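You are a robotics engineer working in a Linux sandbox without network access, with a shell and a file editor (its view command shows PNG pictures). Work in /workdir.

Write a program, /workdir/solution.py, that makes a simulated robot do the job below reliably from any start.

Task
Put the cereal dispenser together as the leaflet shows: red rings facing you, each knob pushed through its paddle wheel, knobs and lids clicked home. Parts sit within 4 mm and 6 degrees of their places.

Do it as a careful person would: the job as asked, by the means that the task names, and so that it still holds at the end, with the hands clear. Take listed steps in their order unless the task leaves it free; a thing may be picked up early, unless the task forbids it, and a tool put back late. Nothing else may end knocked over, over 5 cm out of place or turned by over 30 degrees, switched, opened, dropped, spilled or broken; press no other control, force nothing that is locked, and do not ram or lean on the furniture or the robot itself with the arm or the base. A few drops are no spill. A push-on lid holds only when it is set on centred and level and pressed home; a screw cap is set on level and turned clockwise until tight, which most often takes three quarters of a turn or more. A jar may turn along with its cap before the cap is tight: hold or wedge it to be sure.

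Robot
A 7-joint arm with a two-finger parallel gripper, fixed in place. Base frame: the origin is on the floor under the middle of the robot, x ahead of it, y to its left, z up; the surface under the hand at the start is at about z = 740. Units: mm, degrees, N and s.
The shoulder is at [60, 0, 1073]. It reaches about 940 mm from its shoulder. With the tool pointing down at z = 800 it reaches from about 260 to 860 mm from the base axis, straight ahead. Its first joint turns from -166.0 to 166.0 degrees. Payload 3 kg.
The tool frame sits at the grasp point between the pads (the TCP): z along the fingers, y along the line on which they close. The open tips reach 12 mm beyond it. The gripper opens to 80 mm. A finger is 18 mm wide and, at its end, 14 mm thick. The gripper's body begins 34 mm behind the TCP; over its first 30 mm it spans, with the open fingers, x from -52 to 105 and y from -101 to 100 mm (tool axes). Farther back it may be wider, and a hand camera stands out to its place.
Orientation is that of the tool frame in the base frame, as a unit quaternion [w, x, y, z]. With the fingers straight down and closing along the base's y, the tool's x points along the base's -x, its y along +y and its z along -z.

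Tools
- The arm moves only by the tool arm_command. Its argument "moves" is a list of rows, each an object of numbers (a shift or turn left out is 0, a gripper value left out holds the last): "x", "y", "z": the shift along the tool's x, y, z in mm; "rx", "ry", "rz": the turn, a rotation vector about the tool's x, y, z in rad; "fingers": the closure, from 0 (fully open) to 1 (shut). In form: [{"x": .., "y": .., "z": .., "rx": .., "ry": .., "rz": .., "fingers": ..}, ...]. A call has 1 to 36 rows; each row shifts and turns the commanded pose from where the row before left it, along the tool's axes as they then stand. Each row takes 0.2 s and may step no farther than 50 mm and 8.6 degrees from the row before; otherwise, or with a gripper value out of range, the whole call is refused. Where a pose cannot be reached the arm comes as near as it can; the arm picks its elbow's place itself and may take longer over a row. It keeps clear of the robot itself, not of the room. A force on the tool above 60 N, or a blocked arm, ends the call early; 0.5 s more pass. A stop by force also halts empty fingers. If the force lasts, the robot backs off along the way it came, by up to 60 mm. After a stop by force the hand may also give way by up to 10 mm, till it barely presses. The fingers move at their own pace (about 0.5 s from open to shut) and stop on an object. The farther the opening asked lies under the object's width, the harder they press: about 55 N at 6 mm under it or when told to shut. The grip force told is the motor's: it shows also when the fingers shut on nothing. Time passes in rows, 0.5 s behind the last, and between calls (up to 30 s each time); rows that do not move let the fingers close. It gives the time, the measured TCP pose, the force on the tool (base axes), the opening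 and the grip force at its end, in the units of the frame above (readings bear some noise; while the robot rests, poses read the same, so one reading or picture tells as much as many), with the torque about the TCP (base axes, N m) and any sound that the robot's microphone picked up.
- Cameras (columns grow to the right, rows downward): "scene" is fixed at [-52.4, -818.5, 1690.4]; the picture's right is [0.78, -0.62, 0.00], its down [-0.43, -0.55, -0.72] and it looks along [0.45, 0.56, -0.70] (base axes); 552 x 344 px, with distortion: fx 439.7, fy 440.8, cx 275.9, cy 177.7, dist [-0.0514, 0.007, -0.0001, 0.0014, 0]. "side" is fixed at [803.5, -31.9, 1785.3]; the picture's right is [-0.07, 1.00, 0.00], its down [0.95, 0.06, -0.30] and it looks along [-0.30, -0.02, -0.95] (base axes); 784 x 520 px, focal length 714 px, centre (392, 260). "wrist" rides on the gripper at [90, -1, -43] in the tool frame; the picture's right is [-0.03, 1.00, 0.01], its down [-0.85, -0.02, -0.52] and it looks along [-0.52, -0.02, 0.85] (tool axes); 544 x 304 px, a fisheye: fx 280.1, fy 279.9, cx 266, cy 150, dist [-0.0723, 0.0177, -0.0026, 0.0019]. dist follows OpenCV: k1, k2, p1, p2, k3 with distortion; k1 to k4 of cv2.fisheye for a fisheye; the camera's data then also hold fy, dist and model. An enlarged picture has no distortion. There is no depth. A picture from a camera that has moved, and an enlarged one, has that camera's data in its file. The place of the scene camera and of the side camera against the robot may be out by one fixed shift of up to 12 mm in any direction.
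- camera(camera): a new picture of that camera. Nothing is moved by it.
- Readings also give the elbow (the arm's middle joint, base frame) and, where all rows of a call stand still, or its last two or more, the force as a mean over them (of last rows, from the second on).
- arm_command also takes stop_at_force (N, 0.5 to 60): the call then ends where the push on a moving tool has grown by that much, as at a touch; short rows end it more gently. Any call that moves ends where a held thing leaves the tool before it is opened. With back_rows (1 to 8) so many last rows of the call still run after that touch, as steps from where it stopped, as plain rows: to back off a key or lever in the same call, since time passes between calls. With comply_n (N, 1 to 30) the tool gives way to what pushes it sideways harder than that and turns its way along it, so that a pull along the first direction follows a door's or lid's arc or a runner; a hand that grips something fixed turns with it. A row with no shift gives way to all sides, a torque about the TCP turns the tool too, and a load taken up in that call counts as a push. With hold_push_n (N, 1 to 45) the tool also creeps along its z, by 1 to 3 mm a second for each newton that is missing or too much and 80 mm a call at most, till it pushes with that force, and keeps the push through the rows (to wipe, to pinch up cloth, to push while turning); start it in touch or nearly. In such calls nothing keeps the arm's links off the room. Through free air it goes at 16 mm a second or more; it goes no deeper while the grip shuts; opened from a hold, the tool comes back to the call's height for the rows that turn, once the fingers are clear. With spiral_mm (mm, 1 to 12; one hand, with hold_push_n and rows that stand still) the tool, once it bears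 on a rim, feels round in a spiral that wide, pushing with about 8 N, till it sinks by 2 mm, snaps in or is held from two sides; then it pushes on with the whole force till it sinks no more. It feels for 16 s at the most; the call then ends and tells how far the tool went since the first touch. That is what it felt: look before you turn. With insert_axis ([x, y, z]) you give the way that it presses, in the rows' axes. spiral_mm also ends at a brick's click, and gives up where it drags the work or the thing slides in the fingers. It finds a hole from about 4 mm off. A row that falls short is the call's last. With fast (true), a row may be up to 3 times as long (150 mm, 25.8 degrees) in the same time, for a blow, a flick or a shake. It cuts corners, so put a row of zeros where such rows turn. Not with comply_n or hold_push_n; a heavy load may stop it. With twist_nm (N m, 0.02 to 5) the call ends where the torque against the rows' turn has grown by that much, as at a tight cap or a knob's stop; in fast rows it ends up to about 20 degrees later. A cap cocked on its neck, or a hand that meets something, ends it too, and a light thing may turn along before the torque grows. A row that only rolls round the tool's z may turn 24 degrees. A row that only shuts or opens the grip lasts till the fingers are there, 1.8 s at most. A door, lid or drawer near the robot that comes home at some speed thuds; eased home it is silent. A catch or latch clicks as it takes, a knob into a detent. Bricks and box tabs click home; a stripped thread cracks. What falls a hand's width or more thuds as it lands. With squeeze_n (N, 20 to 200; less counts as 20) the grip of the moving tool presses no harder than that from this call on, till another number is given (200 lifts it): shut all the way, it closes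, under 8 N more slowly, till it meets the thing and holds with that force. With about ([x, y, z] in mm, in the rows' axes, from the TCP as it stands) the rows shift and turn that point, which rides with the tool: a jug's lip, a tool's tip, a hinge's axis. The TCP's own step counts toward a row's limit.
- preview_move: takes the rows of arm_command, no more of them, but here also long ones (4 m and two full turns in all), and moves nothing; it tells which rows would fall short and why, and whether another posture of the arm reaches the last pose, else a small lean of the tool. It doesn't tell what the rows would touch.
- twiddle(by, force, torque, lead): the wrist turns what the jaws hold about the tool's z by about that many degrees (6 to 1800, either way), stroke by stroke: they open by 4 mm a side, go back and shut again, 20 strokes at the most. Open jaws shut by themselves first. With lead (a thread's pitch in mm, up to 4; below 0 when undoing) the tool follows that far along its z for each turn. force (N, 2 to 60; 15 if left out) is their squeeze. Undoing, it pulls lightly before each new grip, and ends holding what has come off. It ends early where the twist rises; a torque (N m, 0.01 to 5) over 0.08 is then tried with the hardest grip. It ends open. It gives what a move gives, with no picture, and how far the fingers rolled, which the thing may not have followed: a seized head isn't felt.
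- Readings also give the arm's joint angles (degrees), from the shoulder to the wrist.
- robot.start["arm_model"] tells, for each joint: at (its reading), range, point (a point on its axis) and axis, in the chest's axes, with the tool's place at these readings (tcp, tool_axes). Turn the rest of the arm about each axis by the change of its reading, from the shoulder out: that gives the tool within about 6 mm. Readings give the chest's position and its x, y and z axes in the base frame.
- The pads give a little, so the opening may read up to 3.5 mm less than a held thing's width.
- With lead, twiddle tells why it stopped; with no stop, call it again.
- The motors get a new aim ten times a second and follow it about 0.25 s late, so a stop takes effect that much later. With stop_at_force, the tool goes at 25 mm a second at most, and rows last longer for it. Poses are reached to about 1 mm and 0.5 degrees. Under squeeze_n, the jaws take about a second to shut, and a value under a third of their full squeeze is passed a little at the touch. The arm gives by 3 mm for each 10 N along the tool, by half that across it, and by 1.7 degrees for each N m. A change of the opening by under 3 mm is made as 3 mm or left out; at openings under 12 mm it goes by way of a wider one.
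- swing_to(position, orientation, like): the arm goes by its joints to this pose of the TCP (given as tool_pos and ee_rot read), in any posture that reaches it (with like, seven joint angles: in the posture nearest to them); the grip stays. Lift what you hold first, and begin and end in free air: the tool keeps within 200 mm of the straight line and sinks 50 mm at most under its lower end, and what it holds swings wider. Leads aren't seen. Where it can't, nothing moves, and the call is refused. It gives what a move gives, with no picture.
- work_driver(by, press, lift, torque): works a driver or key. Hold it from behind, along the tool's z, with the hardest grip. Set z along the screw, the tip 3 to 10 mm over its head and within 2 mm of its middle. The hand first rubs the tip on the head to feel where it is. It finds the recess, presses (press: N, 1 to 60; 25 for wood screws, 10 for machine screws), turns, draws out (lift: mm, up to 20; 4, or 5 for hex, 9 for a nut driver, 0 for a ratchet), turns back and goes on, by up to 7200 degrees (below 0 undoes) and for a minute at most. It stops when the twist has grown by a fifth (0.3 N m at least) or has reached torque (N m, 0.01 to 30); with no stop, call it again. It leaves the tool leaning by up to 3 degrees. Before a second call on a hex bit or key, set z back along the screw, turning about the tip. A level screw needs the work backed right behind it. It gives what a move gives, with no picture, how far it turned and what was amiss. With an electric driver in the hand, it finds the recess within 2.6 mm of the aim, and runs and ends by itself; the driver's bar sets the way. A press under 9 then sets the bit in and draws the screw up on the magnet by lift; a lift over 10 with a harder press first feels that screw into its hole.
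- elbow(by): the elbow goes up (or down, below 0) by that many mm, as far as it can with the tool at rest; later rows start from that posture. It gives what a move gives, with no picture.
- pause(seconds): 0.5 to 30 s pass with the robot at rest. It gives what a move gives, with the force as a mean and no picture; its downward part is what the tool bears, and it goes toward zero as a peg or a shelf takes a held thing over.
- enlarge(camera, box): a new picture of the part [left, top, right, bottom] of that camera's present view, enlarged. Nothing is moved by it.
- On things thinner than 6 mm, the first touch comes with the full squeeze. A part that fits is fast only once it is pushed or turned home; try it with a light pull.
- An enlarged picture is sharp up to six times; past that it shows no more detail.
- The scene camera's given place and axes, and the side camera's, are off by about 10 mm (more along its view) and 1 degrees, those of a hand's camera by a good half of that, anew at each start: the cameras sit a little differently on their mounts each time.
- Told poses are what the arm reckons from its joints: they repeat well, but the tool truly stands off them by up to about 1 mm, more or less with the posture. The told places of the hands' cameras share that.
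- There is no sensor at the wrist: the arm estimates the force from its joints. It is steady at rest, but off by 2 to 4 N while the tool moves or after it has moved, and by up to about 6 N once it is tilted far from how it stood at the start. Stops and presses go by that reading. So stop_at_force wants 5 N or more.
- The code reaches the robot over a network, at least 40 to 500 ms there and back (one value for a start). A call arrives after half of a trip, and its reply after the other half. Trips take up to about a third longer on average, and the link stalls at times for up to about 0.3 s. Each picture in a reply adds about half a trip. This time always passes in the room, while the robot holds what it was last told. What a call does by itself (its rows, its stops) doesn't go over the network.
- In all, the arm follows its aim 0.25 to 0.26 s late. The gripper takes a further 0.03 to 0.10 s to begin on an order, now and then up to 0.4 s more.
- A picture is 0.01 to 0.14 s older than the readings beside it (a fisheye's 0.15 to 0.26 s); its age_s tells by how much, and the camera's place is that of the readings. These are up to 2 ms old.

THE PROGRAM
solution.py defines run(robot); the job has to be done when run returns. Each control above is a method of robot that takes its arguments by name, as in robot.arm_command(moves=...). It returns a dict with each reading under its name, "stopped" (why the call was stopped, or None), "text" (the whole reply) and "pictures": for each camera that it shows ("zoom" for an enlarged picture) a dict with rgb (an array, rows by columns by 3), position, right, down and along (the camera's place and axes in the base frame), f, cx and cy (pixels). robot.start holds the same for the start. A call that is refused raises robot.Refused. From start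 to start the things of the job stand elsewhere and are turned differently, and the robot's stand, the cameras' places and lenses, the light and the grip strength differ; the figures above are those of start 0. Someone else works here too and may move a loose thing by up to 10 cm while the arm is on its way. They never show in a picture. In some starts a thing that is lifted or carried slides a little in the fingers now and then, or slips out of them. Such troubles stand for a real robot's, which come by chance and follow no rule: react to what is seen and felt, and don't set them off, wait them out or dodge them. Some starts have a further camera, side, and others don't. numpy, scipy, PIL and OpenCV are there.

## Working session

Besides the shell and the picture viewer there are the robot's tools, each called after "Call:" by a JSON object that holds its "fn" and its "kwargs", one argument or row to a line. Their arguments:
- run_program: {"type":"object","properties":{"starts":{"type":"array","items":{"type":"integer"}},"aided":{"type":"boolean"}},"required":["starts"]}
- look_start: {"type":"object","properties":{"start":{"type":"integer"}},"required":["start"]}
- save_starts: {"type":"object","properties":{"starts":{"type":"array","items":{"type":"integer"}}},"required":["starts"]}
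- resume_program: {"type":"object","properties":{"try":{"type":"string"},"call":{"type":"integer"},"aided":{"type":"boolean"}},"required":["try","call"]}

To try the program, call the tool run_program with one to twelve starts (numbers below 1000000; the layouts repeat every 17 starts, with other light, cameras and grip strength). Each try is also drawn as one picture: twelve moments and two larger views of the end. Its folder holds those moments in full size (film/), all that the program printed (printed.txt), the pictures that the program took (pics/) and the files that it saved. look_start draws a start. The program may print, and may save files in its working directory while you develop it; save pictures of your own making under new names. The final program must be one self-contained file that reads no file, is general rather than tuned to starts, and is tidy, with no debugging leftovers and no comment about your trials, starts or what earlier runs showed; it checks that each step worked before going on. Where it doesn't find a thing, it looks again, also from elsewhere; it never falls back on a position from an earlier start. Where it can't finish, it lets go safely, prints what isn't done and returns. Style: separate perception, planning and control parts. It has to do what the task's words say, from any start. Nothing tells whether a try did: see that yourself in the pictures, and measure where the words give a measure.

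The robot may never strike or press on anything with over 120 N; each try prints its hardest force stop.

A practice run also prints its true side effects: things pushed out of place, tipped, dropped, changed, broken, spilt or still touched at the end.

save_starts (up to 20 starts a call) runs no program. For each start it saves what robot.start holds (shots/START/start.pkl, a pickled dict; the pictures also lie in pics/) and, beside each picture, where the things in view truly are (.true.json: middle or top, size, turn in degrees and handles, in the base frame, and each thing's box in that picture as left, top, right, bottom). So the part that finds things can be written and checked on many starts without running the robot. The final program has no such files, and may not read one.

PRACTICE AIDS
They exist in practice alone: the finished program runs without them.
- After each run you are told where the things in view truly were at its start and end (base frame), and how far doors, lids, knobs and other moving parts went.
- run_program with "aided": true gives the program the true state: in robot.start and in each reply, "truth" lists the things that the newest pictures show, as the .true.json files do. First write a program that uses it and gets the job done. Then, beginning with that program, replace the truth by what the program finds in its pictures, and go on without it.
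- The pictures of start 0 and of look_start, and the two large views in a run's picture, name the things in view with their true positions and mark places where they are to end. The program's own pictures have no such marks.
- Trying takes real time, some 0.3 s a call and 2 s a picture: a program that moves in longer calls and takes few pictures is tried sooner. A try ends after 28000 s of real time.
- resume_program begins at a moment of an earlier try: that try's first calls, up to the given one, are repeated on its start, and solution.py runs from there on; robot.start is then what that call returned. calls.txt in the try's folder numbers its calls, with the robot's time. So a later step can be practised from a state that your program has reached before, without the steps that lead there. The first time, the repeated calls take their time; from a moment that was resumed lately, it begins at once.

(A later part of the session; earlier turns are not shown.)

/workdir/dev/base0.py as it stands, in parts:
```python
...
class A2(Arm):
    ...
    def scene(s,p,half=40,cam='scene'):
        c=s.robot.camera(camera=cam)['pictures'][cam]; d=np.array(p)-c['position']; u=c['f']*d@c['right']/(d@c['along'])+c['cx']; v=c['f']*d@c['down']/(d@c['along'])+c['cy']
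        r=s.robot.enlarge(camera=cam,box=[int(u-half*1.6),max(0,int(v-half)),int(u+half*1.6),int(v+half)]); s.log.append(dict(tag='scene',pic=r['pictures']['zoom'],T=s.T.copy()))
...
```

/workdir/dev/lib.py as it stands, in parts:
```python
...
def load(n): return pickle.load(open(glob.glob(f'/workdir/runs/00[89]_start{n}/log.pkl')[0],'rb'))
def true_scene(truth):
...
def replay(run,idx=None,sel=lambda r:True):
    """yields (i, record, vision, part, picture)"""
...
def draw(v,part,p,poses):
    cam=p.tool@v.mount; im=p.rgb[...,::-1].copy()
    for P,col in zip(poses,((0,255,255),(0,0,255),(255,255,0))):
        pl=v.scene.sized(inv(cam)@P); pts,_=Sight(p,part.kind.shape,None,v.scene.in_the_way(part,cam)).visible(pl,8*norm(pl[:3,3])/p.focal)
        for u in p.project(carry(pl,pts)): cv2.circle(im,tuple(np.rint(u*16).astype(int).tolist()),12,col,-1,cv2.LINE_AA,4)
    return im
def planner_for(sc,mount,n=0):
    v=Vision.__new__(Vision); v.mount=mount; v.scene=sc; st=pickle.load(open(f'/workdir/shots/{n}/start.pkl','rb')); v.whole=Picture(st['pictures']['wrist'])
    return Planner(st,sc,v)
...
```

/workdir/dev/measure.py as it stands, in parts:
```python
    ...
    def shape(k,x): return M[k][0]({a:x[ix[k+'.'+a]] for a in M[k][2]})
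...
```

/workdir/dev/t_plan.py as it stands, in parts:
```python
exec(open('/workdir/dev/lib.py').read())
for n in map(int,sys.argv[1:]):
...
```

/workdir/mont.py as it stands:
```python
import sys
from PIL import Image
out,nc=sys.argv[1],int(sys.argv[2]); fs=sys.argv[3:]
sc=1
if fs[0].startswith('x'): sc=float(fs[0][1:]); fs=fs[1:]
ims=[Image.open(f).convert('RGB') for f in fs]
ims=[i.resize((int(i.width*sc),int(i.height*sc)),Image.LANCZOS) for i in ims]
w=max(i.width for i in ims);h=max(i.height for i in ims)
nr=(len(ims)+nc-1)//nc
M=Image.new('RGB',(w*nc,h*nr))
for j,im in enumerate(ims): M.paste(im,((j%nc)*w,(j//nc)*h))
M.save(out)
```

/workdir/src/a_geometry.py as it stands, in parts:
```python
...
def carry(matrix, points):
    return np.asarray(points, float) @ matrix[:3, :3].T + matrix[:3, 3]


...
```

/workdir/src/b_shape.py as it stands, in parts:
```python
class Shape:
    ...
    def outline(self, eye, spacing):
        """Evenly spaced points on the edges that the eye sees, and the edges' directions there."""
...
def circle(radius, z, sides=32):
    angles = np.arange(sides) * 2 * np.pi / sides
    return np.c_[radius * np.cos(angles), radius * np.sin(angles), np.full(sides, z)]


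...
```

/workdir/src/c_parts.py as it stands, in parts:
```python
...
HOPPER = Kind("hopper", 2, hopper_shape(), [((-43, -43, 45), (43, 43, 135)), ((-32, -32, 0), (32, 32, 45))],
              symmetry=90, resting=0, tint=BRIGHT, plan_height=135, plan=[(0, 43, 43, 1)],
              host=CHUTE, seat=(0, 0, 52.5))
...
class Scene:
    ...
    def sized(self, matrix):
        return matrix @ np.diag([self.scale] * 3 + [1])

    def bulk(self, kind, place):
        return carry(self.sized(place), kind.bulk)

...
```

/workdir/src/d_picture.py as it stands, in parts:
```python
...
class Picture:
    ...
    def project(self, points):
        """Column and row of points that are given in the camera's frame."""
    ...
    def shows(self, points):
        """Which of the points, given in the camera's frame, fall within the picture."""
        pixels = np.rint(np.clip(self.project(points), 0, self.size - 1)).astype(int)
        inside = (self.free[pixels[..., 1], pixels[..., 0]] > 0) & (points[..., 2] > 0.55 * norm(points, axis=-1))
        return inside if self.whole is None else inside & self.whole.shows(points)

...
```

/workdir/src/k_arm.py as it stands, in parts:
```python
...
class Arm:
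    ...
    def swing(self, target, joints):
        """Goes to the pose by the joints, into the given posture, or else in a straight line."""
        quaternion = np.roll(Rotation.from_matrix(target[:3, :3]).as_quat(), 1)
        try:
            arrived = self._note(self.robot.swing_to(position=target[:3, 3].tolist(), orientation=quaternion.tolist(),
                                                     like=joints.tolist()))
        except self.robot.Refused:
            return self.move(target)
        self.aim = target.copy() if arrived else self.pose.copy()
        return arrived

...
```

```bash
cd /workdir && sed -n 35,41p runs/020_start2/log.txt | cut -c1-200; echo; sed -n 20,27p runs/020_start3/log.txt| cut -c1-200; echo; sed -n '143,160p;205,220p;396,406p' runs/020_start1/log.txt | cut -c1-200; echo;  sed -n '288,318p' runs/020_start8/log.txt | cut -c1-200
```

```text
  83 t136 look_at/travel swing  [206.4, 419.8, 1078.6] F [1.1, -0.4, 0.0] w 14.0 
    o4 chute sup 0.81 [-0.2  0.   0.1  0.   0.  -0.5] at [271.4 536.5 737. ] 60.8
  87 t142 look_at/travel swing  [375.1, 452.8, 1079.3] F [0.2, -0.2, 0.0] w 14.0 
    o5 chute sup 0.81 [ 0.  -0.   0.   0.   0.  -0.1] at [271.4 536.5 737. ] 60.7
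  91 t149 look_at/travel swing  [174.2, 556.7, 1075.7] F [-1.0, -10.8, 3.3] w 14.0 stops so far: 1, the hardest at 89 N | stopped: the force on the tool passed its limit at 89 N (the readings are f
!! SETBACK look_at/travel the arm was stopped on its way
  92 t151 withdraw arm_c  [175.4, 554.5, 1112.7] F [2.2, -13.9, -9.2] w 14.0 stops so far: 1, the hardest at 89 N

    o1 hopper sup 0.63 [-0.9 -1.  -0.6  0.   0.  -0.7] at [752.3 471.6 741.8] 20.7
  50 t63 look_at/travel swing  [490.1, 369.4, 1102.4] F [0.7, -0.6, 0.7] w 14.2 
    o2 chute sup 0.77 [-0.7 -0.8 -0.6  0.   0.   0.3] at [586.1 456.8 741.8] 67.4
  54 t68 look_at/travel swing  [655.6, 348.7, 1101.5] F [-1.7, 0.6, -0.4] w 14.2 
    o3 chute sup 0.83 [-0.2  0.4  0.1  0.   0.   0. ] at [585.6 456.8 741.9] 67.4
  58 t74 look_at/travel swing  [484.6, 518.3, 1098.7] F [-7.4, -14.2, 6.2] w 14.2 stops so far: 1, the hardest at 64 N | stopped: the force on the tool passed its limit at 64 N (the readings are f
!! SETBACK look_at/travel the arm was stopped on its way
  59 t75 withdraw arm_c  [485.3, 517.5, 1139.9] F [-0.6, -7.6, -4.2] w 14.2 stops so far: 1, the hardest at 64 N

  198 t242 install/pick arm_c  [715.4, 65.8, 990.6] F [-0.8, 0.8, 0.4] w 79.6 
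  199 t244 pick/travel swing  [532.2, 393.3, 859.8] F [-0.1, 1.4, -0.9] w 79.6 
    o35 paddle wheel sup 0.75 [-0.7  0.7  0.1  0.   0.   0.1] at [549.5 392.8 774.3] -3.5
  202 t246 install/pick arm_c  [532.7, 393.3, 859.9] F [-0.3, 1.1, -0.5] w 53.5 
  203 t248 pick/creep arm_c stop8 [531.8, 394.2, 817.2] F [-0.1, 1.0, -0.2] w 53.5 
    o36 paddle wheel sup 0.72 [-0.2  0.1  0.2  0.   0.  -0. ] at [549.3 392.9 774.5] -3.5
  206 t253 install/pick arm_c stop8 [531.6, 394.1, 774.4] F [-0.2, 0.1, 0.0] w 53.5 
  207 t254 install/pick arm_c  [531.6, 394.0, 774.8] F [0.1, 0.6, 0.9] w 41.2 
  208 t256 pick/rise arm_c  [531.0, 393.7, 819.3] F [0.5, 0.8, -1.0] w 41.2 
  209 t256 bring/travel arm_c  [531.3, 393.7, 849.2] F [-0.2, -0.1, -1.8] w 41.2 
  210 t258 bring/travel swing  [673.9, 228.0, 933.4] F [-1.1, 1.6, -0.5] w 41.2 
    o37 chute sup 0.82 [-0.4  0.5  0.5  0.   0.  -0.1] at [690.5 163.2 835.3] 13.5
    o38 paddle wheel* sup 0.74 [-0.3 -0.   0.4  0.1  0.5  0.5] at [691.4 232.7 933.2] 13.2
  214 t262 fit_wheel/lower arm_c  [672.4, 159.2, 941.8] F [-0.3, 1.3, -0.6] w 41.2 
  215 t263 hold_at/creep arm_c stop8 [673.4, 158.7, 925.0] F [-1.0, 1.3, 0.5] w 41.2 
    o39 paddle wheel* sup 0.00 [-0. -0.  0. -0.  0. -0.] at [690.8 162.9 924.7] 13.3
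!! SETBACK hold_at/sight the paddle wheel is not where it was
  218 t266 withdraw arm_c  [673.0, 158.8, 969.1] F [0.8, 0.4, -1.2] w 41.2 
  268 t331 look_at/travel swing  [363.8, -63.8, 1097.2] F [-0.3, 1.4, 0.5] w 13.9 
    o62 wing knob sup 0.59 [0.2 0.1 0.1 0.  0.  3. ] at [ 485.9 -126.4  753.2] -9.0
== paddle wheel 1
  271 t333 install/pick arm_c  [364.3, -63.8, 1097.4] F [-0.7, 1.1, 0.3] w 80.0 
  272 t336 pick/travel swing  [534.2, 393.8, 860.6] F [0.2, 1.6, 0.1] w 80.0 
    o63 paddle wheel sup 0.74 [-1.1  0.5  0.3  0.   0.  -0.1] at [550.6 393.5 774.8] -3.4
  275 t338 install/pick arm_c  [534.2, 393.8, 860.5] F [-0.5, 0.9, -0.3] w 52.9 
  276 t340 pick/creep arm_c stop8 [532.9, 395.0, 817.2] F [-0.5, 0.9, 1.0] w 52.9 
    o64 paddle wheel sup 0.72 [ 0.2  0.3  0.2  0.   0.  -0. ] at [550.8 393.8 775. ] -3.5
  279 t345 install/pick arm_c stop8 [533.2, 394.7, 775.7] F [-1.2, 0.6, -0.4] w 52.9 
  280 t346 install/pick arm_c  [533.2, 394.7, 775.8] F [-1.2, 0.6, -0.4] w 40.9 
  281 t348 pick/rise arm_c  [532.5, 394.4, 819.9] F [-0.3, 1.4, -1.5] w 40.9 
  282 t349 bring/travel arm_c  [532.4, 395.0, 910.9] F [0.2, 1.9, -1.2] w 40.9 
  283 t352 bring/travel swing  [794.1, 175.2, 975.9] F [-0.4, 1.3, -0.8] w 40.9 
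    o65 chute sup 0.18 [ 0.9 -4.  -0.   0.   0.   0.1] at [795.  155.  835.3] -76.5
!! SETBACK bring/sight the chute is not where it was
  481 t607 pick/travel swing  [536.9, 395.1, 860.0] F [0.2, -0.2, -1.3] w 79.6 
    o143 paddle wheel sup 0.74 [ 0.6 -0.6  0.   0.   0.  -0. ] at [553.9 394.6 774.3] 176.4
  484 t609 install/pick arm_c  [537.1, 394.7, 860.4] F [-0.1, -0.2, -1.5] w 53.5 
  485 t611 pick/creep arm_c stop8 [536.5, 395.1, 817.0] F [-0.9, 0.0, -1.4] w 53.5 
    o144 paddle wheel sup 0.72 [ 0.2 -0.2  0.2  0.   0.   0. ] at [553.7 394.8 774.5] 176.4
  488 t616 install/pick arm_c stop8 [535.9, 396.0, 775.0] F [-0.3, 0.4, 0.3] w 53.5 
  489 t617 install/pick arm_c  [536.6, 395.4, 775.2] F [0.1, 0.2, -0.4] w 40.9 
  490 t618 pick/rise arm_c  [536.3, 395.2, 820.0] F [-0.7, 0.1, -1.7] w 40.9 
  491 t619 bring/travel arm_c  [536.2, 395.3, 849.8] F [-1.1, -0.1, -2.2] w 40.9 
  492 t621 bring/travel swing  [673.8, 227.9, 936.6] F [0.2, 0.1, 0.1] w 0.0 heard: thud | stopped: the held thing left the tool; the commanded pose is now the measur
!! SETBACK bring/travel the paddle wheel slipped out of the fingers

  368 t623 install arm_c  [585.1, 131.8, 1102.8] F [-0.5, -0.7, 1.6] w 14.2 
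  369 t624 install arm_c  [584.4, 132.3, 1102.9] F [-1.2, -0.5, 1.0] w 79.7 
    o84 hopper sup 0.64 [-0.1 -0.2 -0.3 -0.3  0.3  0.1] at [577.7 175.2 890.3] 9.5
== hopper 1
  372 t629 install/pick arm_c  [584.4, 132.2, 1102.8] F [-1.4, -0.6, 1.1] w 79.7 
  373 t633 pick/travel swing  [715.6, 521.5, 950.7] F [-0.1, -0.9, 0.0] w 79.7 
    o85 hopper sup 0.70 [-0.4  0.4 -0.5  0.   0.  -0.1] at [758.5 535.1 732.1] 5.1
  376 t636 install/pick arm_c  [715.7, 521.4, 950.7] F [-0.1, -0.9, -0.1] w 14.2 
  377 t640 pick/creep arm_c stop8 [715.6, 521.5, 898.7] F [0.7, -1.5, 1.2] w 14.2 
    o86 hopper sup 0.65 [-0.2  0.1 -0.2  0.   0.   0.2] at [758.3 535.2 731.9] 5.3
  380 t645 install/pick arm_c stop8 [715.6, 521.4, 864.1] F [-1.2, -1.3, 2.0] w 14.2 
  381 t646 install/pick arm_c  [715.6, 521.3, 864.5] F [-0.9, -0.8, 2.1] w 3.2 
  382 t648 pick/rise arm_c  [716.0, 521.2, 909.7] F [-2.2, 0.2, 0.6] w 3.2 
  383 t653 bring/travel swing  [506.9, 404.7, 1077.7] F [-2.2, -1.0, -0.4] w 3.2 
    o87 chute sup 0.91 [-1.2 -0.3  0.1  0.   0.  -0.1] at [557.2 292.1 834.2] 9.4
    o88 hopper* sup 0.52 [-3.6  0.1  3.8  0.1  4.6  0.1] at [517.7 362.1 942.2] -80.4
  387 t658 fit_hopper/lower arm_c  [535.1, 334.1, 1057.1] F [-1.3, -0.4, 1.4] w 3.2 
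  388 t660 hold_at/creep arm_c stop8 [535.2, 333.8, 1040.8] F [-1.7, -1.0, 0.3] w 3.2 
    o89 hopper* sup 0.65 [-0.1  0.2  0.6  0.  -0.1 -0.2] at [557.7 292.9 905.4] -80.5
  391 t663 hold_at/creep arm_c stop8 [535.2, 333.8, 1041.2] F [-2.0, -0.4, 1.0] w 3.2 
  392 t666 fit_hopper/lower arm_c stop12 comp3 [534.6, 334.6, 1033.0] F [-0.6, -0.1, 1.8] w 3.2 stopped in row 7: the force on the tool changed by as much as was asked; th
  393 t683 fit_hopper/lower arm_c hold12 spir4 [530.7, 336.0, 1030.7] F [-1.5, -3.2, 6.3] w 3.2 the tool went since the first touch: [-3.8, 0.9, -2.0]
!! SETBACK fit_hopper/lower the hopper does not go into its seat
  394 t685 withdraw arm_c  [529.9, 337.2, 1072.2] F [-1.8, 0.6, -0.2] w 3.2 
  395 t689 put_down/travel swing  [714.6, 521.3, 925.0] F [0.0, -0.9, 0.4] w 3.2 
    o90 hopper* sup 0.82 [ 0.4  0.1  1.1  0.   0.9 -0.2] at [758.6 528.9 787.5] 5.4
  398 t693 put_down arm_c  [716.1, 516.1, 903.1] F [-1.7, -0.1, 1.2] w 3.2 
  399 t696 put_down arm_c stop8 [716.5, 515.7, 865.4] F [-2.7, -0.9, 6.6] w 3.2 
  400 t698 put_down/release arm_c  [716.5, 515.7, 865.4] F [-1.1, -0.2, 2.0] w 14.2 
  401 t700 put_down/rise arm_c  [716.5, 515.0, 906.6] F [-0.9, -1.8, 2.3] w 14.2 
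  402 t701 withdraw arm_c  [716.1, 515.1, 951.6] F [-0.8, -0.1, -0.5] w 14.2 
```

```bash
cd /workdir && ls runs/020_start2/film | head -20; python mont.py v/m.png 3 x1 $(ls runs/020_start2/film/*.png | head -3) $(ls runs/020_start3/film/*.png | head -3)
```

```text
00_0s.png
01_36s.png
02_75s.png
03_116s.png
04_166s.png
05_234s.png
06_296s.png
07_411s.png
08_566s.png
09_699s.png
10_822s.png
11_920s.png
```

View /workdir/v/m.png

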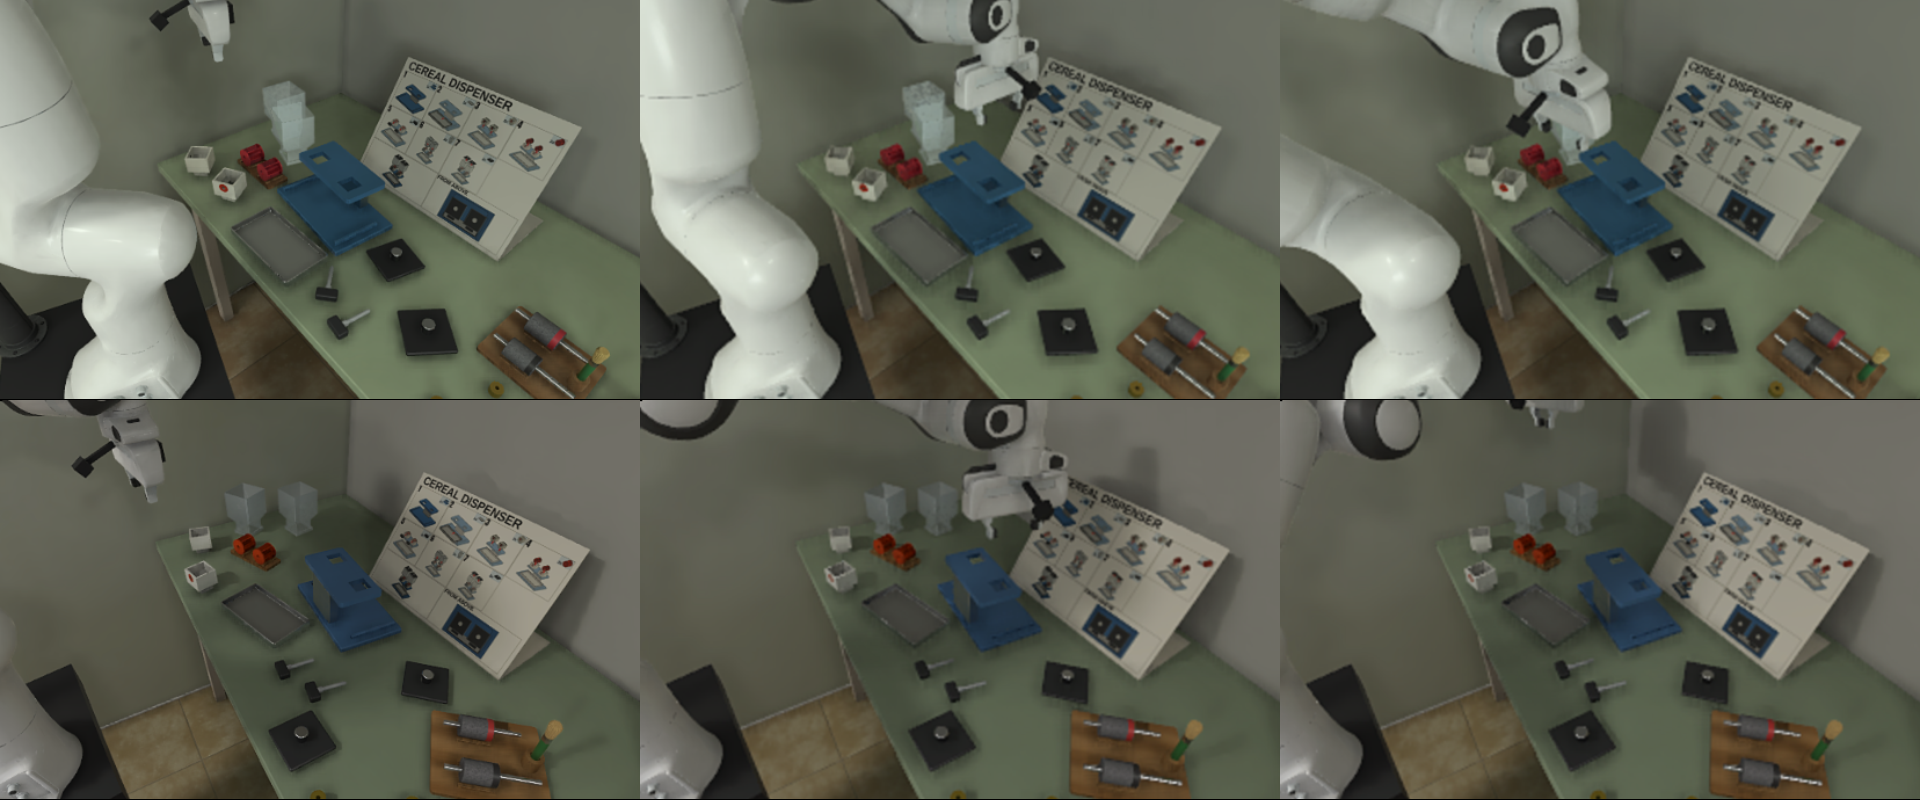

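```bash
cd /workdir && cat > dev/t_wall.py <<'E'
exec(open('/workdir/dev/lib.py').read())
def proj(d,P):
    R=np.c_[d['right'],d['down'],d['along']]; q=(P-d['position'])@R
    f=q[...,:2]/np.maximum(q[...,2:],1)
    if d.get('dist') is not None and d.get('model')!='fisheye':
        r2=(f**2).sum(-1,keepdims=True); f=f*(1+d['dist'][0]*r2+d['dist'][1]*r2**2)
    return (f*(d['f'],d.get('fy',d['f']))+(d['cx'],d['cy'])).astype(np.float32)
ims=[]
for n in map(int,sys.argv[1:]):
    st=pickle.load(open(f'shots/{n}/start.pkl','rb')); sc=true_scene(load(n)['truth']); d=st['pictures']['scene']
    xs=np.arange(1200,-200,-4.);ys=np.arange(1100,-100,-4.)
    row=[]
    for z in (sc.table,0):
        G=np.stack(np.broadcast_arrays(xs[:,None],ys[None,:],z),-1).astype(float)
        im=cv2.remap(np.asarray(d['rgb'],np.uint8)[...,::-1],proj(d,G),None,1); im=np.clip(im*(1.5 if z else 2.2),0,255).astype(np.uint8)
        for p in sc.parts:
            b=sc.bulk(p.kind,p.pose); h=cv2.convexHull(np.c_[(1100-b[:,1])/4,(1200-b[:,0])/4].astype(np.int32)); cv2.polylines(im,[h],True,(0,255,255),1)
        cv2.circle(im,(275,300),4,(0,0,255),-1); cv2.putText(im,str(n),(5,20),0,.7,(0,255,255),2); row.append(im)
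    ims.append(np.hstack(row))
cv2.imwrite('v/m.png',np.vstack([np.hstack(ims[i:i+3]) for i in range(0,len(ims),3)]))
E
python dev/t_wall.py 0 1 2 3 4 5 6 7 8
```

```text
(no output)
```

View /workdir/v/m.png

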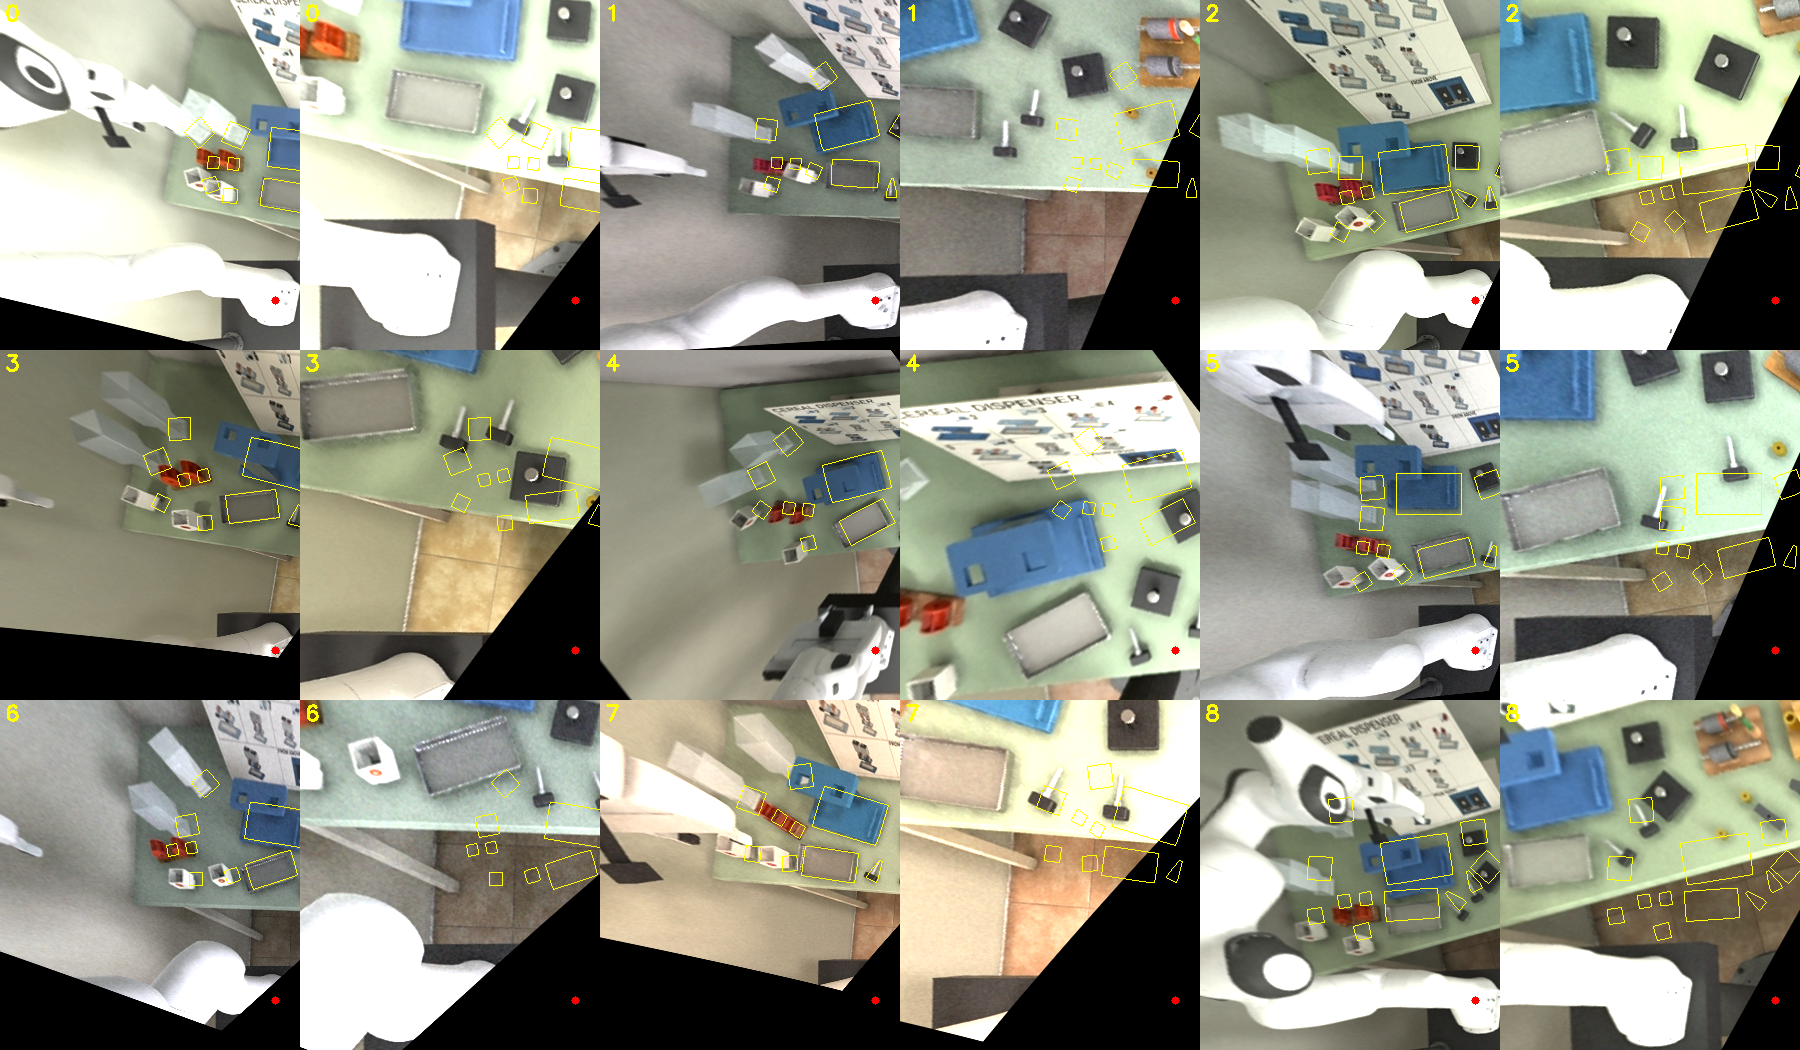

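```bash
cd /workdir && sed -n '160,182p' runs/020_start1/log.txt | cut -c1-140; grep -A9 "hopper\*" runs/020_start8/log.txt | grep "hopper\*\|lower arm_c [sh]" | cut -c1-170 | head -24; python mont.py v/m.png 3 x0.9 runs/020_start1/o038.jpg runs/020_start1/o039.jpg runs/020_start1/o055.jpg runs/020_start8/o087.jpg runs/020_start8/o088.jpg runs/020_start8/o089.jpg
```

```text
  218 t266 withdraw arm_c  [673.0, 158.8, 969.1] F [0.8, 0.4, -1.2] w 41.2 
  219 t267 withdraw arm_c  [672.9, 158.7, 1005.6] F [-0.6, 0.8, -0.6] w 41.2 
  220 t268 put_down/travel swing  [531.3, 394.7, 835.4] F [0.1, 1.3, -0.2] w 41.2 
    o40 paddle wheel* sup 0.00 [ 0.  0.  0.  0.  0. -0.] at [549.7 393.3 835.4] -3.8
  223 t271 put_down arm_c  [531.6, 393.9, 809.6] F [0.1, -0.1, -0.7] w 41.2 
  224 t274 put_down arm_c stop9 [532.3, 394.4, 774.5] F [-0.4, 1.2, 0.2] w 41.2 stopped in row 14: the force on the tool changed by as much 
  225 t275 put_down/release arm_c  [532.3, 394.3, 774.5] F [-0.1, 1.4, -0.9] w 53.1 
  226 t277 put_down/rise arm_c  [531.0, 394.3, 818.9] F [-1.3, 1.0, -1.3] w 53.1 
  227 t278 withdraw arm_c  [531.2, 394.7, 864.2] F [-0.9, 0.6, 0.0] w 53.1 
  228 t280 withdraw arm_c  [531.0, 395.3, 1005.6] F [-0.4, 2.6, -0.3] w 53.1 
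  229 t281 find_stand_again arm_c  [531.1, 395.4, 1005.6] F [-0.4, 2.5, -0.3] w 80.0 
  230 t283 look_at/travel swing  [540.9, 113.3, 1104.8] F [-0.5, 1.5, 0.0] w 80.0 
    o41 stand sup 0.32 [-0.2  0.1 -0.   0.   0.   0.1] at [700.8 111.3 745.7] 13.7
    o42 stand sup 0.32 [-0.  0. -0.  0.  0.  0.] at [700.8 111.3 745.7] 13.7
    o43 stand sup 0.33 [2.4 2.9 0.  0.  0.  1.7] at [700.7 111.4 745.8] 13.7
    o44 stand sup 0.32 [ 0.  -0.1  0.   0.   0.   0. ] at [700.8 111.3 745.8] 13.7
    o45 stand sup 0.34 [-10.5  -2.9   0.    0.    0.    1.5] at [708.7 113.  745.8] -166.5
    o46 stand sup 0.36 [-19.    0.3   0.    0.    0.    0.2] at [727.2 117.2 745.8] -166.3
    o47 stand sup 0.32 [-13.5  -8.2   0.    0.    0.    2. ] at [745.8 147.5 745.8] 104.0
    o48 stand sup 0.32 [-1.5 -0.1  0.   0.   0.  -0.6] at [746.3 146.1 745.8] 103.3
    o49 stand sup 0.24 [15.2 -0.8  0.   0.   0.   2.4] at [737.4 144.  745.8] -75.6
    o50 stand sup 0.37 [ 0.1  9.   0.   0.   0.  -0.6] at [746.2 146.1 745.8] -76.2
    o51 stand sup 0.35 [23.   1.4  0.   0.   0.   1.5] at [700.2 111.1 745.8] 13.5
    o82 hopper* sup 0.56 [-1.1 -0.1  0.7 -0.   0.5 -0.2] at [542.8 244.8 944.3] 9.9
    o83 hopper* sup 0.63 [ 0.7  0.3 -1.1  0.3 -0.3  0.2] at [577.6 175.1 907.8] 9.3
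  365 t618 fit_hopper/lower arm_c stop12 comp3 [585.4, 132.1, 1021.2] F [-3.0, -1.4, 7.0] w 3.2 
    o88 hopper* sup 0.52 [-3.6  0.1  3.8  0.1  4.6  0.1] at [517.7 362.1 942.2] -80.4
    o89 hopper* sup 0.65 [-0.1  0.2  0.6  0.  -0.1 -0.2] at [557.7 292.9 905.4] -80.5
  392 t666 fit_hopper/lower arm_c stop12 comp3 [534.6, 334.6, 1033.0] F [-0.6, -0.1, 1.8] w 3.2 stopped in row 7: the force on the tool changed by as much as was asked; t
  393 t683 fit_hopper/lower arm_c hold12 spir4 [530.7, 336.0, 1030.7] F [-1.5, -3.2, 6.3] w 3.2 the tool went since the first touch: [-3.8, 0.9, -2.0]
    o90 hopper* sup 0.82 [ 0.4  0.1  1.1  0.   0.9 -0.2] at [758.6 528.9 787.5] 5.4
    o112 hopper* sup 0.55 [-5.1  0.1  4.1  0.1  5.6  0.1] at [517.1 361.6 942.2] -80.5
    o113 hopper* sup 0.63 [-1.4  0.5  2.5  0.1  0.8 -0.3] at [558.  292.7 904.8] -79.5
  454 t795 fit_hopper/lower arm_c stop12 comp3 [530.6, 333.8, 1033.6] F [-3.0, -0.9, 1.4] w 3.2 stopped in row 7: the force on the tool changed by as much as was asked; t
  455 t813 fit_hopper/lower arm_c hold12 spir4 [532.5, 330.2, 1033.4] F [-2.3, 2.1, 8.8] w 3.2 the tool went since the first touch: [2.1, -3.8, 0.0]
    o114 hopper* sup 0.86 [ 0.7  0.1  1.  -0.   1.2 -0.2] at [759.9 527.2 785.5] 5.7
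    o136 hopper* sup 0.40 [ 0.9 -0.7  2.3 -0.6 -0.4  0.1] at [556.1 361.3 943.2] -169.7
    o137 hopper* sup 0.67 [-1.2  0.  -4.8  0.2  1.1 -0.3] at [741.4 557.7 796.3] 29.6
    o159 hopper* sup 0.48 [-0.6  0.   0.6  0.   2.4 -0.1] at [484.2 361.1 943.8] 9.9
    o160 hopper* sup 0.77 [-2.7  0.2 -0.1 -0.2  5.5 -0.6] at [547.7 289.8 907. ] 10.1
  571 t1030 fit_hopper/lower arm_c stop12 comp3 [528.6, 333.3, 1036.8] F [-1.8, -0.8, 1.4] w 3.2 stopped in row 4: the force on the tool changed by as much as was asked; 
  572 t1034 fit_hopper/lower arm_c hold12 spir4 [525.5, 334.4, 1031.1] F [-2.5, 0.2, 1.8] w 3.2 the tool went since the first touch: [-3.0, 1.0, -5.3] | stopped in row 4:
    o161 hopper* sup 0.66 [ 4.3 -0.4 -0.8  0.2 -7.   0.2] at [744.9 561.9 791.2] 29.0
```

View /workdir/v/m.png

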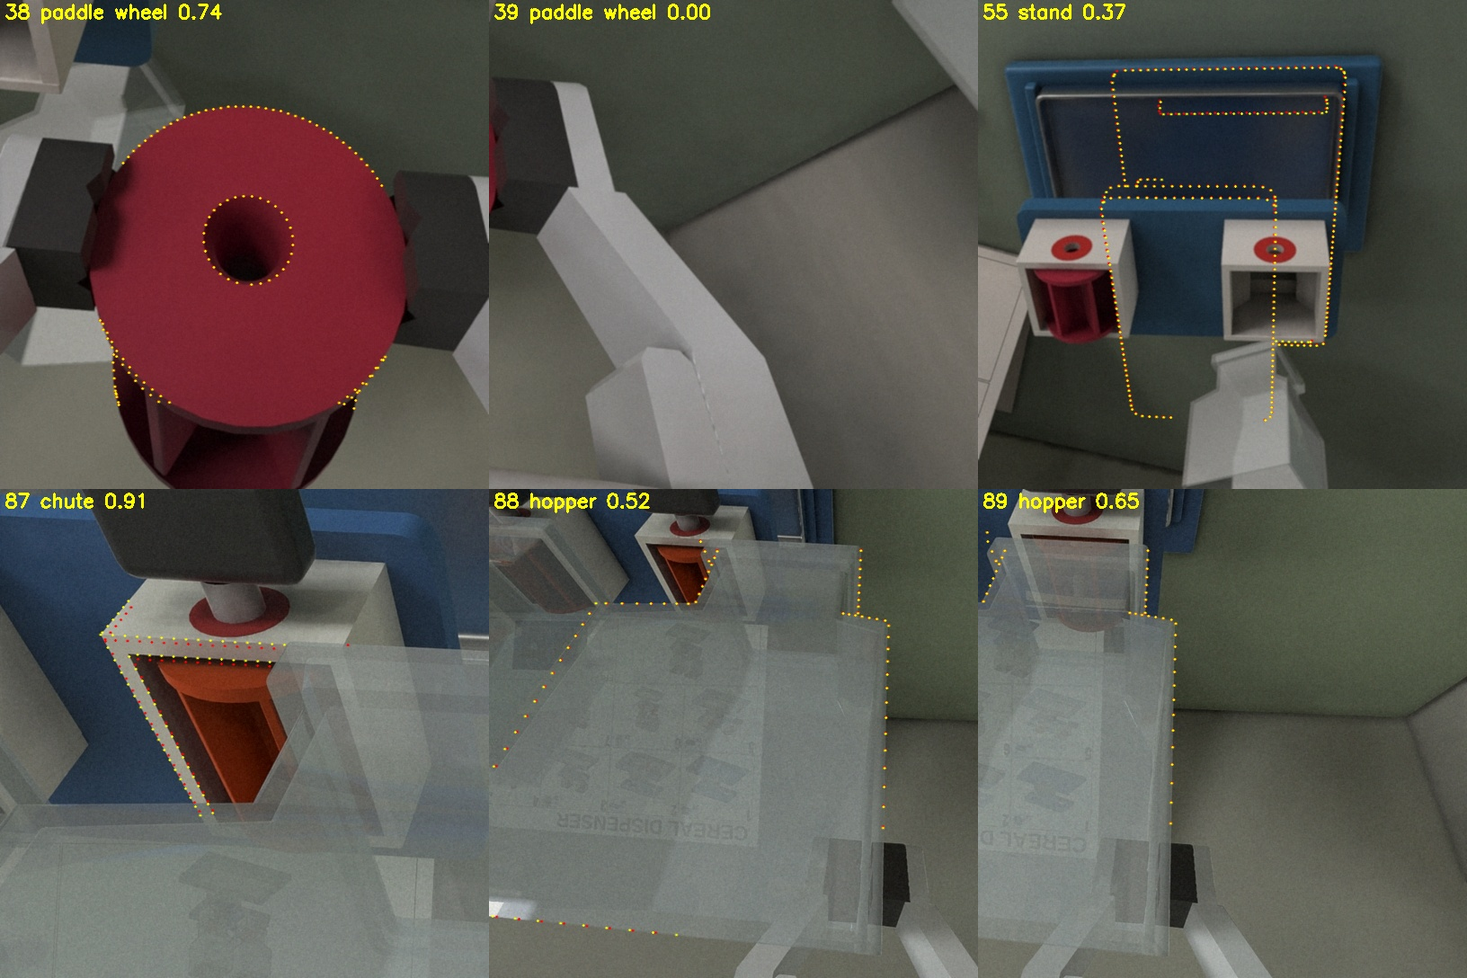

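```bash
cd /workdir && python - <<'E'
exec(open('dev/lib.py').read())
for i,r,v,part,p in replay('020_start8',[88]):
    part.pose=r['found']; cam=p.tool@v.mount; pl=v.scene.sized(inv(cam)@part.pose); eye=inv(pl)[:3,3]; print(eye)
    pts,_=HOPPER.shape.outline(eye,6); low=pts[pts[:,2]<8]; print(low.T); print(p.shows(carry(pl,low)),p.project(carry(pl,low)).T)
    cv2.imwrite('v/m.png',cv2.resize(draw(v,part,p,[part.pose])[20:180,170:450],None,fx=4,fy=4,interpolation=cv2.INTER_CUBIC))
E
```

```text
[ -36.1  -107.04  124.58]
[[-32.2 -32.2 -32.2 -32.2 -32.2 -32.2 -32.2 -27.6 -21.6 -15.6  -9.6  -3.6   2.4   8.4  14.4  20.4  26.4  32.2  32.2  32.2]
 [  5.2  -0.8  -6.8 -12.8 -18.8 -24.8 -30.8 -32.2 -32.2 -32.2 -32.2 -32.2 -32.2 -32.2 -32.2 -32.2 -32.2 -30.4 -24.4 -32.2]
 [  0.    0.    0.    0.    0.    0.    0.    0.    0.    0.    0.    0.    0.    0.    0.    0.    0.    7.5   7.5   3.3]]
[ True  True  True  True  True  True False False False False False False False False False False False  True  True False] [[410.38 410.89 411.42 412.   412.63 413.31 414.05 401.44 384.81 368.24 351.73 335.27 318.88 302.54 286.25 270.03 253.86 234.34 241.11 235.64]
 [131.02 120.16 108.5   95.95  82.39  67.7   51.75  47.17  46.32  45.47  44.62  43.78  42.94  42.1   41.27  40.44  39.61  56.42  72.27  44.27]]
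```

View /workdir/v/m.png

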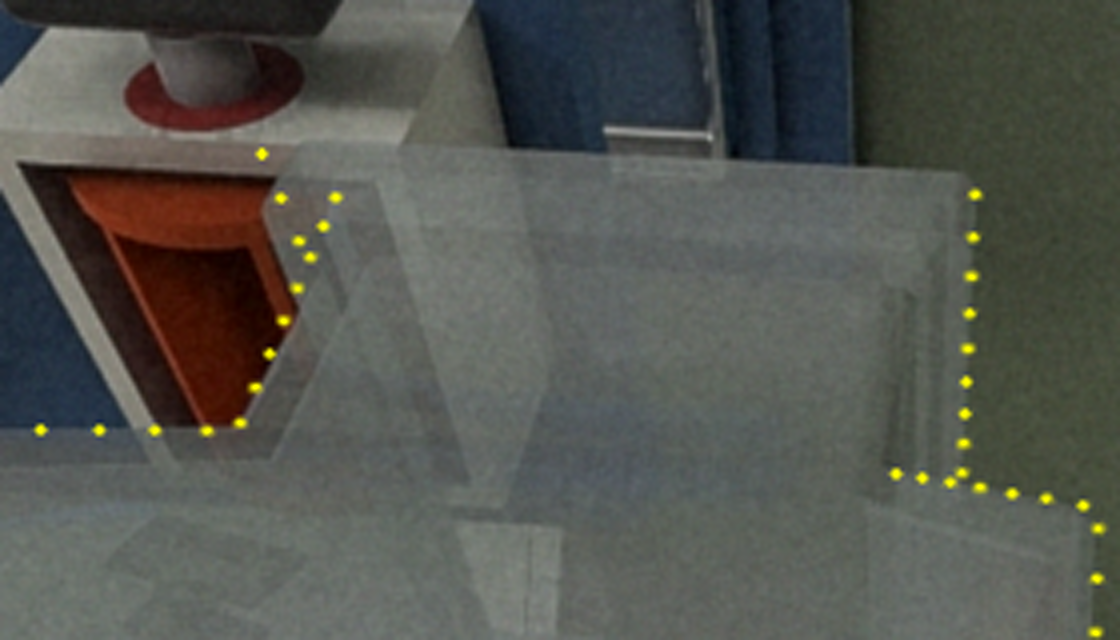

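```bash
cd /workdir && for r in 020_start8 020_start1; do grep "\* sup" runs/$r/log.txt | sed 's/ at .*//' | awk '{printf "%s;", $0} END{print ""}' | tr -s ' '; done; sed -n '369,376p' runs/020_start8/log.txt | cut -c1-170
```

```text
 o14 crumb tray* sup 0.42 [ 0. -0. 1.4 0.4 2.5 -0.2]; o15 crumb tray* sup 0.61 [ 3.1 -0.8 13.4 0.4 -10.8 -0.3]; o46 chute* sup 0.80 [ 0.4 -0. -0.7 0.2 -0.5 -0. ]; o47 chute* sup 0.86 [ 0.1 0. -0.1 0. -0.1 0. ]; o52 chute* sup 0.85 [ 0.3 -0.1 -1.2 0.2 -0.4 -0.1]; o53 chute* sup 0.89 [ 0.1 -0. -0.1 0. -0. 0. ]; o58 paddle wheel* sup 0.72 [ 2.4 -0.1 0. 0.3 -6.2 0.2]; o59 paddle wheel* sup 0.62 [-0.6 -0. -0.1 -0.1 1.6 -0. ]; o64 paddle wheel* sup 0.70 [-2.6 -0.1 -0.1 0.1 6.8 0.1]; o65 paddle wheel* sup 0.67 [-0. 0. 0. 0.1 0. 0.1]; o70 wing knob* sup 0.68 [ 0.1 -0.1 -0.2 0. -0.4 -0.1]; o71 wing knob* sup 0.84 [ 0.4 0. -0.2 0. -1. -0.1]; o76 wing knob* sup 0.63 [ 0.2 -0.1 -0.5 0.2 -0.5 0. ]; o77 wing knob* sup 0.70 [-0.1 0.1 0. -0.1 -0.3 -0. ]; o82 hopper* sup 0.56 [-1.1 -0.1 0.7 -0. 0.5 -0.2]; o83 hopper* sup 0.63 [ 0.7 0.3 -1.1 0.3 -0.3 0.2]; o88 hopper* sup 0.52 [-3.6 0.1 3.8 0.1 4.6 0.1]; o89 hopper* sup 0.65 [-0.1 0.2 0.6 0. -0.1 -0.2]; o90 hopper* sup 0.82 [ 0.4 0.1 1.1 0. 0.9 -0.2]; o112 hopper* sup 0.55 [-5.1 0.1 4.1 0.1 5.6 0.1]; o113 hopper* sup 0.63 [-1.4 0.5 2.5 0.1 0.8 -0.3]; o114 hopper* sup 0.86 [ 0.7 0.1 1. -0. 1.2 -0.2]; o136 hopper* sup 0.40 [ 0.9 -0.7 2.3 -0.6 -0.4 0.1]; o137 hopper* sup 0.67 [-1.2 0. -4.8 0.2 1.1 -0.3]; o159 hopper* sup 0.48 [-0.6 0. 0.6 0. 2.4 -0.1]; o160 hopper* sup 0.77 [-2.7 0.2 -0.1 -0.2 5.5 -0.6]; o161 hopper* sup 0.66 [ 4.3 -0.4 -0.8 0.2 -7. 0.2];
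 o14 crumb tray* sup 0.35 [-3.6 0.2 3.1 0.5 6.6 -0.3]; o15 crumb tray* sup 0.42 [ 4.6 -0.5 12.1 0.1 -8.4 -0.3]; o20 chute* sup 0.75 [-0.3 0. 0.4 -0. -0. 0.2]; o21 chute* sup 0.71 [ 0. -0. -0. -0.2 0. 0. ]; o26 chute* sup 0.68 [-0.2 0.1 0. 0.1 -0. 0.2]; o27 chute* sup 0.63 [-2.8 -0.8 0.2 -0.5 1.6 -0.6]; o32 paddle wheel* sup 0.70 [-3. -0. 3. 0. 8.1 0.1]; o33 paddle wheel* sup 0.86 [ 0.7 -0. 5.1 -0. 0.1 0. ]; o38 paddle wheel* sup 0.74 [-0.3 -0. 0.4 0.1 0.5 0.5]; o39 paddle wheel* sup 0.00 [-0. -0. 0. -0. 0. -0.]; o40 paddle wheel* sup 0.00 [ 0. 0. 0. 0. 0. -0.]; o66 paddle wheel* sup 0.00 [-0. -0. 0. -0. -0. -0.]; o92 paddle wheel* sup 0.74 [-0.2 -0. 0.4 -0.1 0.3 0.5]; o93 paddle wheel* sup 0.00 [-0. -0. -0. -0. -0. 0.]; o94 paddle wheel* sup 0.00 [-0. -0. -0. -0. 0. -0.]; o120 paddle wheel* sup 0.00 [-0. -0. 0. 0. -0. -0.];
  456 t814 withdraw arm_c  [532.6, 328.8, 1073.9] F [-2.4, -1.5, 1.0] w 3.2 
  457 t816 put_down/travel arm_c  [533.2, 328.8, 1100.3] F [-2.5, 0.2, 0.8] w 3.2 
  458 t819 put_down/travel swing  [675.3, 493.0, 1104.1] F [-2.2, -0.4, 2.0] w 3.2 
  459 t828 put_down/travel arm_c stop12 [715.9, 522.5, 925.6] F [-1.0, -0.9, -2.2] w 3.2 
    o114 hopper* sup 0.86 [ 0.7  0.1  1.  -0.   1.2 -0.2] at [759.9 527.2 785.5] 5.7
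  462 t832 put_down arm_c  [718.0, 514.0, 904.7] F [-0.6, 1.4, 0.8] w 0.0 stopped in row 3: the held thing left the tool; the commanded pose is now t
!! SETBACK put_down the hopper slipped out of the fingers
  463 t833 withdraw arm_c  [718.0, 514.0, 904.7] F [-0.4, 1.4, 0.7] w 14.1 
```

```bash
cd /workdir && python mont.py v/m.png 3 x0.9 runs/020_start8/o082.jpg runs/020_start8/o090.jpg runs/020_start8/o114.jpg runs/020_start8/o160.jpg runs/020_start8/o014.jpg runs/020_start8/o015.jpg
```

```text
(no output)
```

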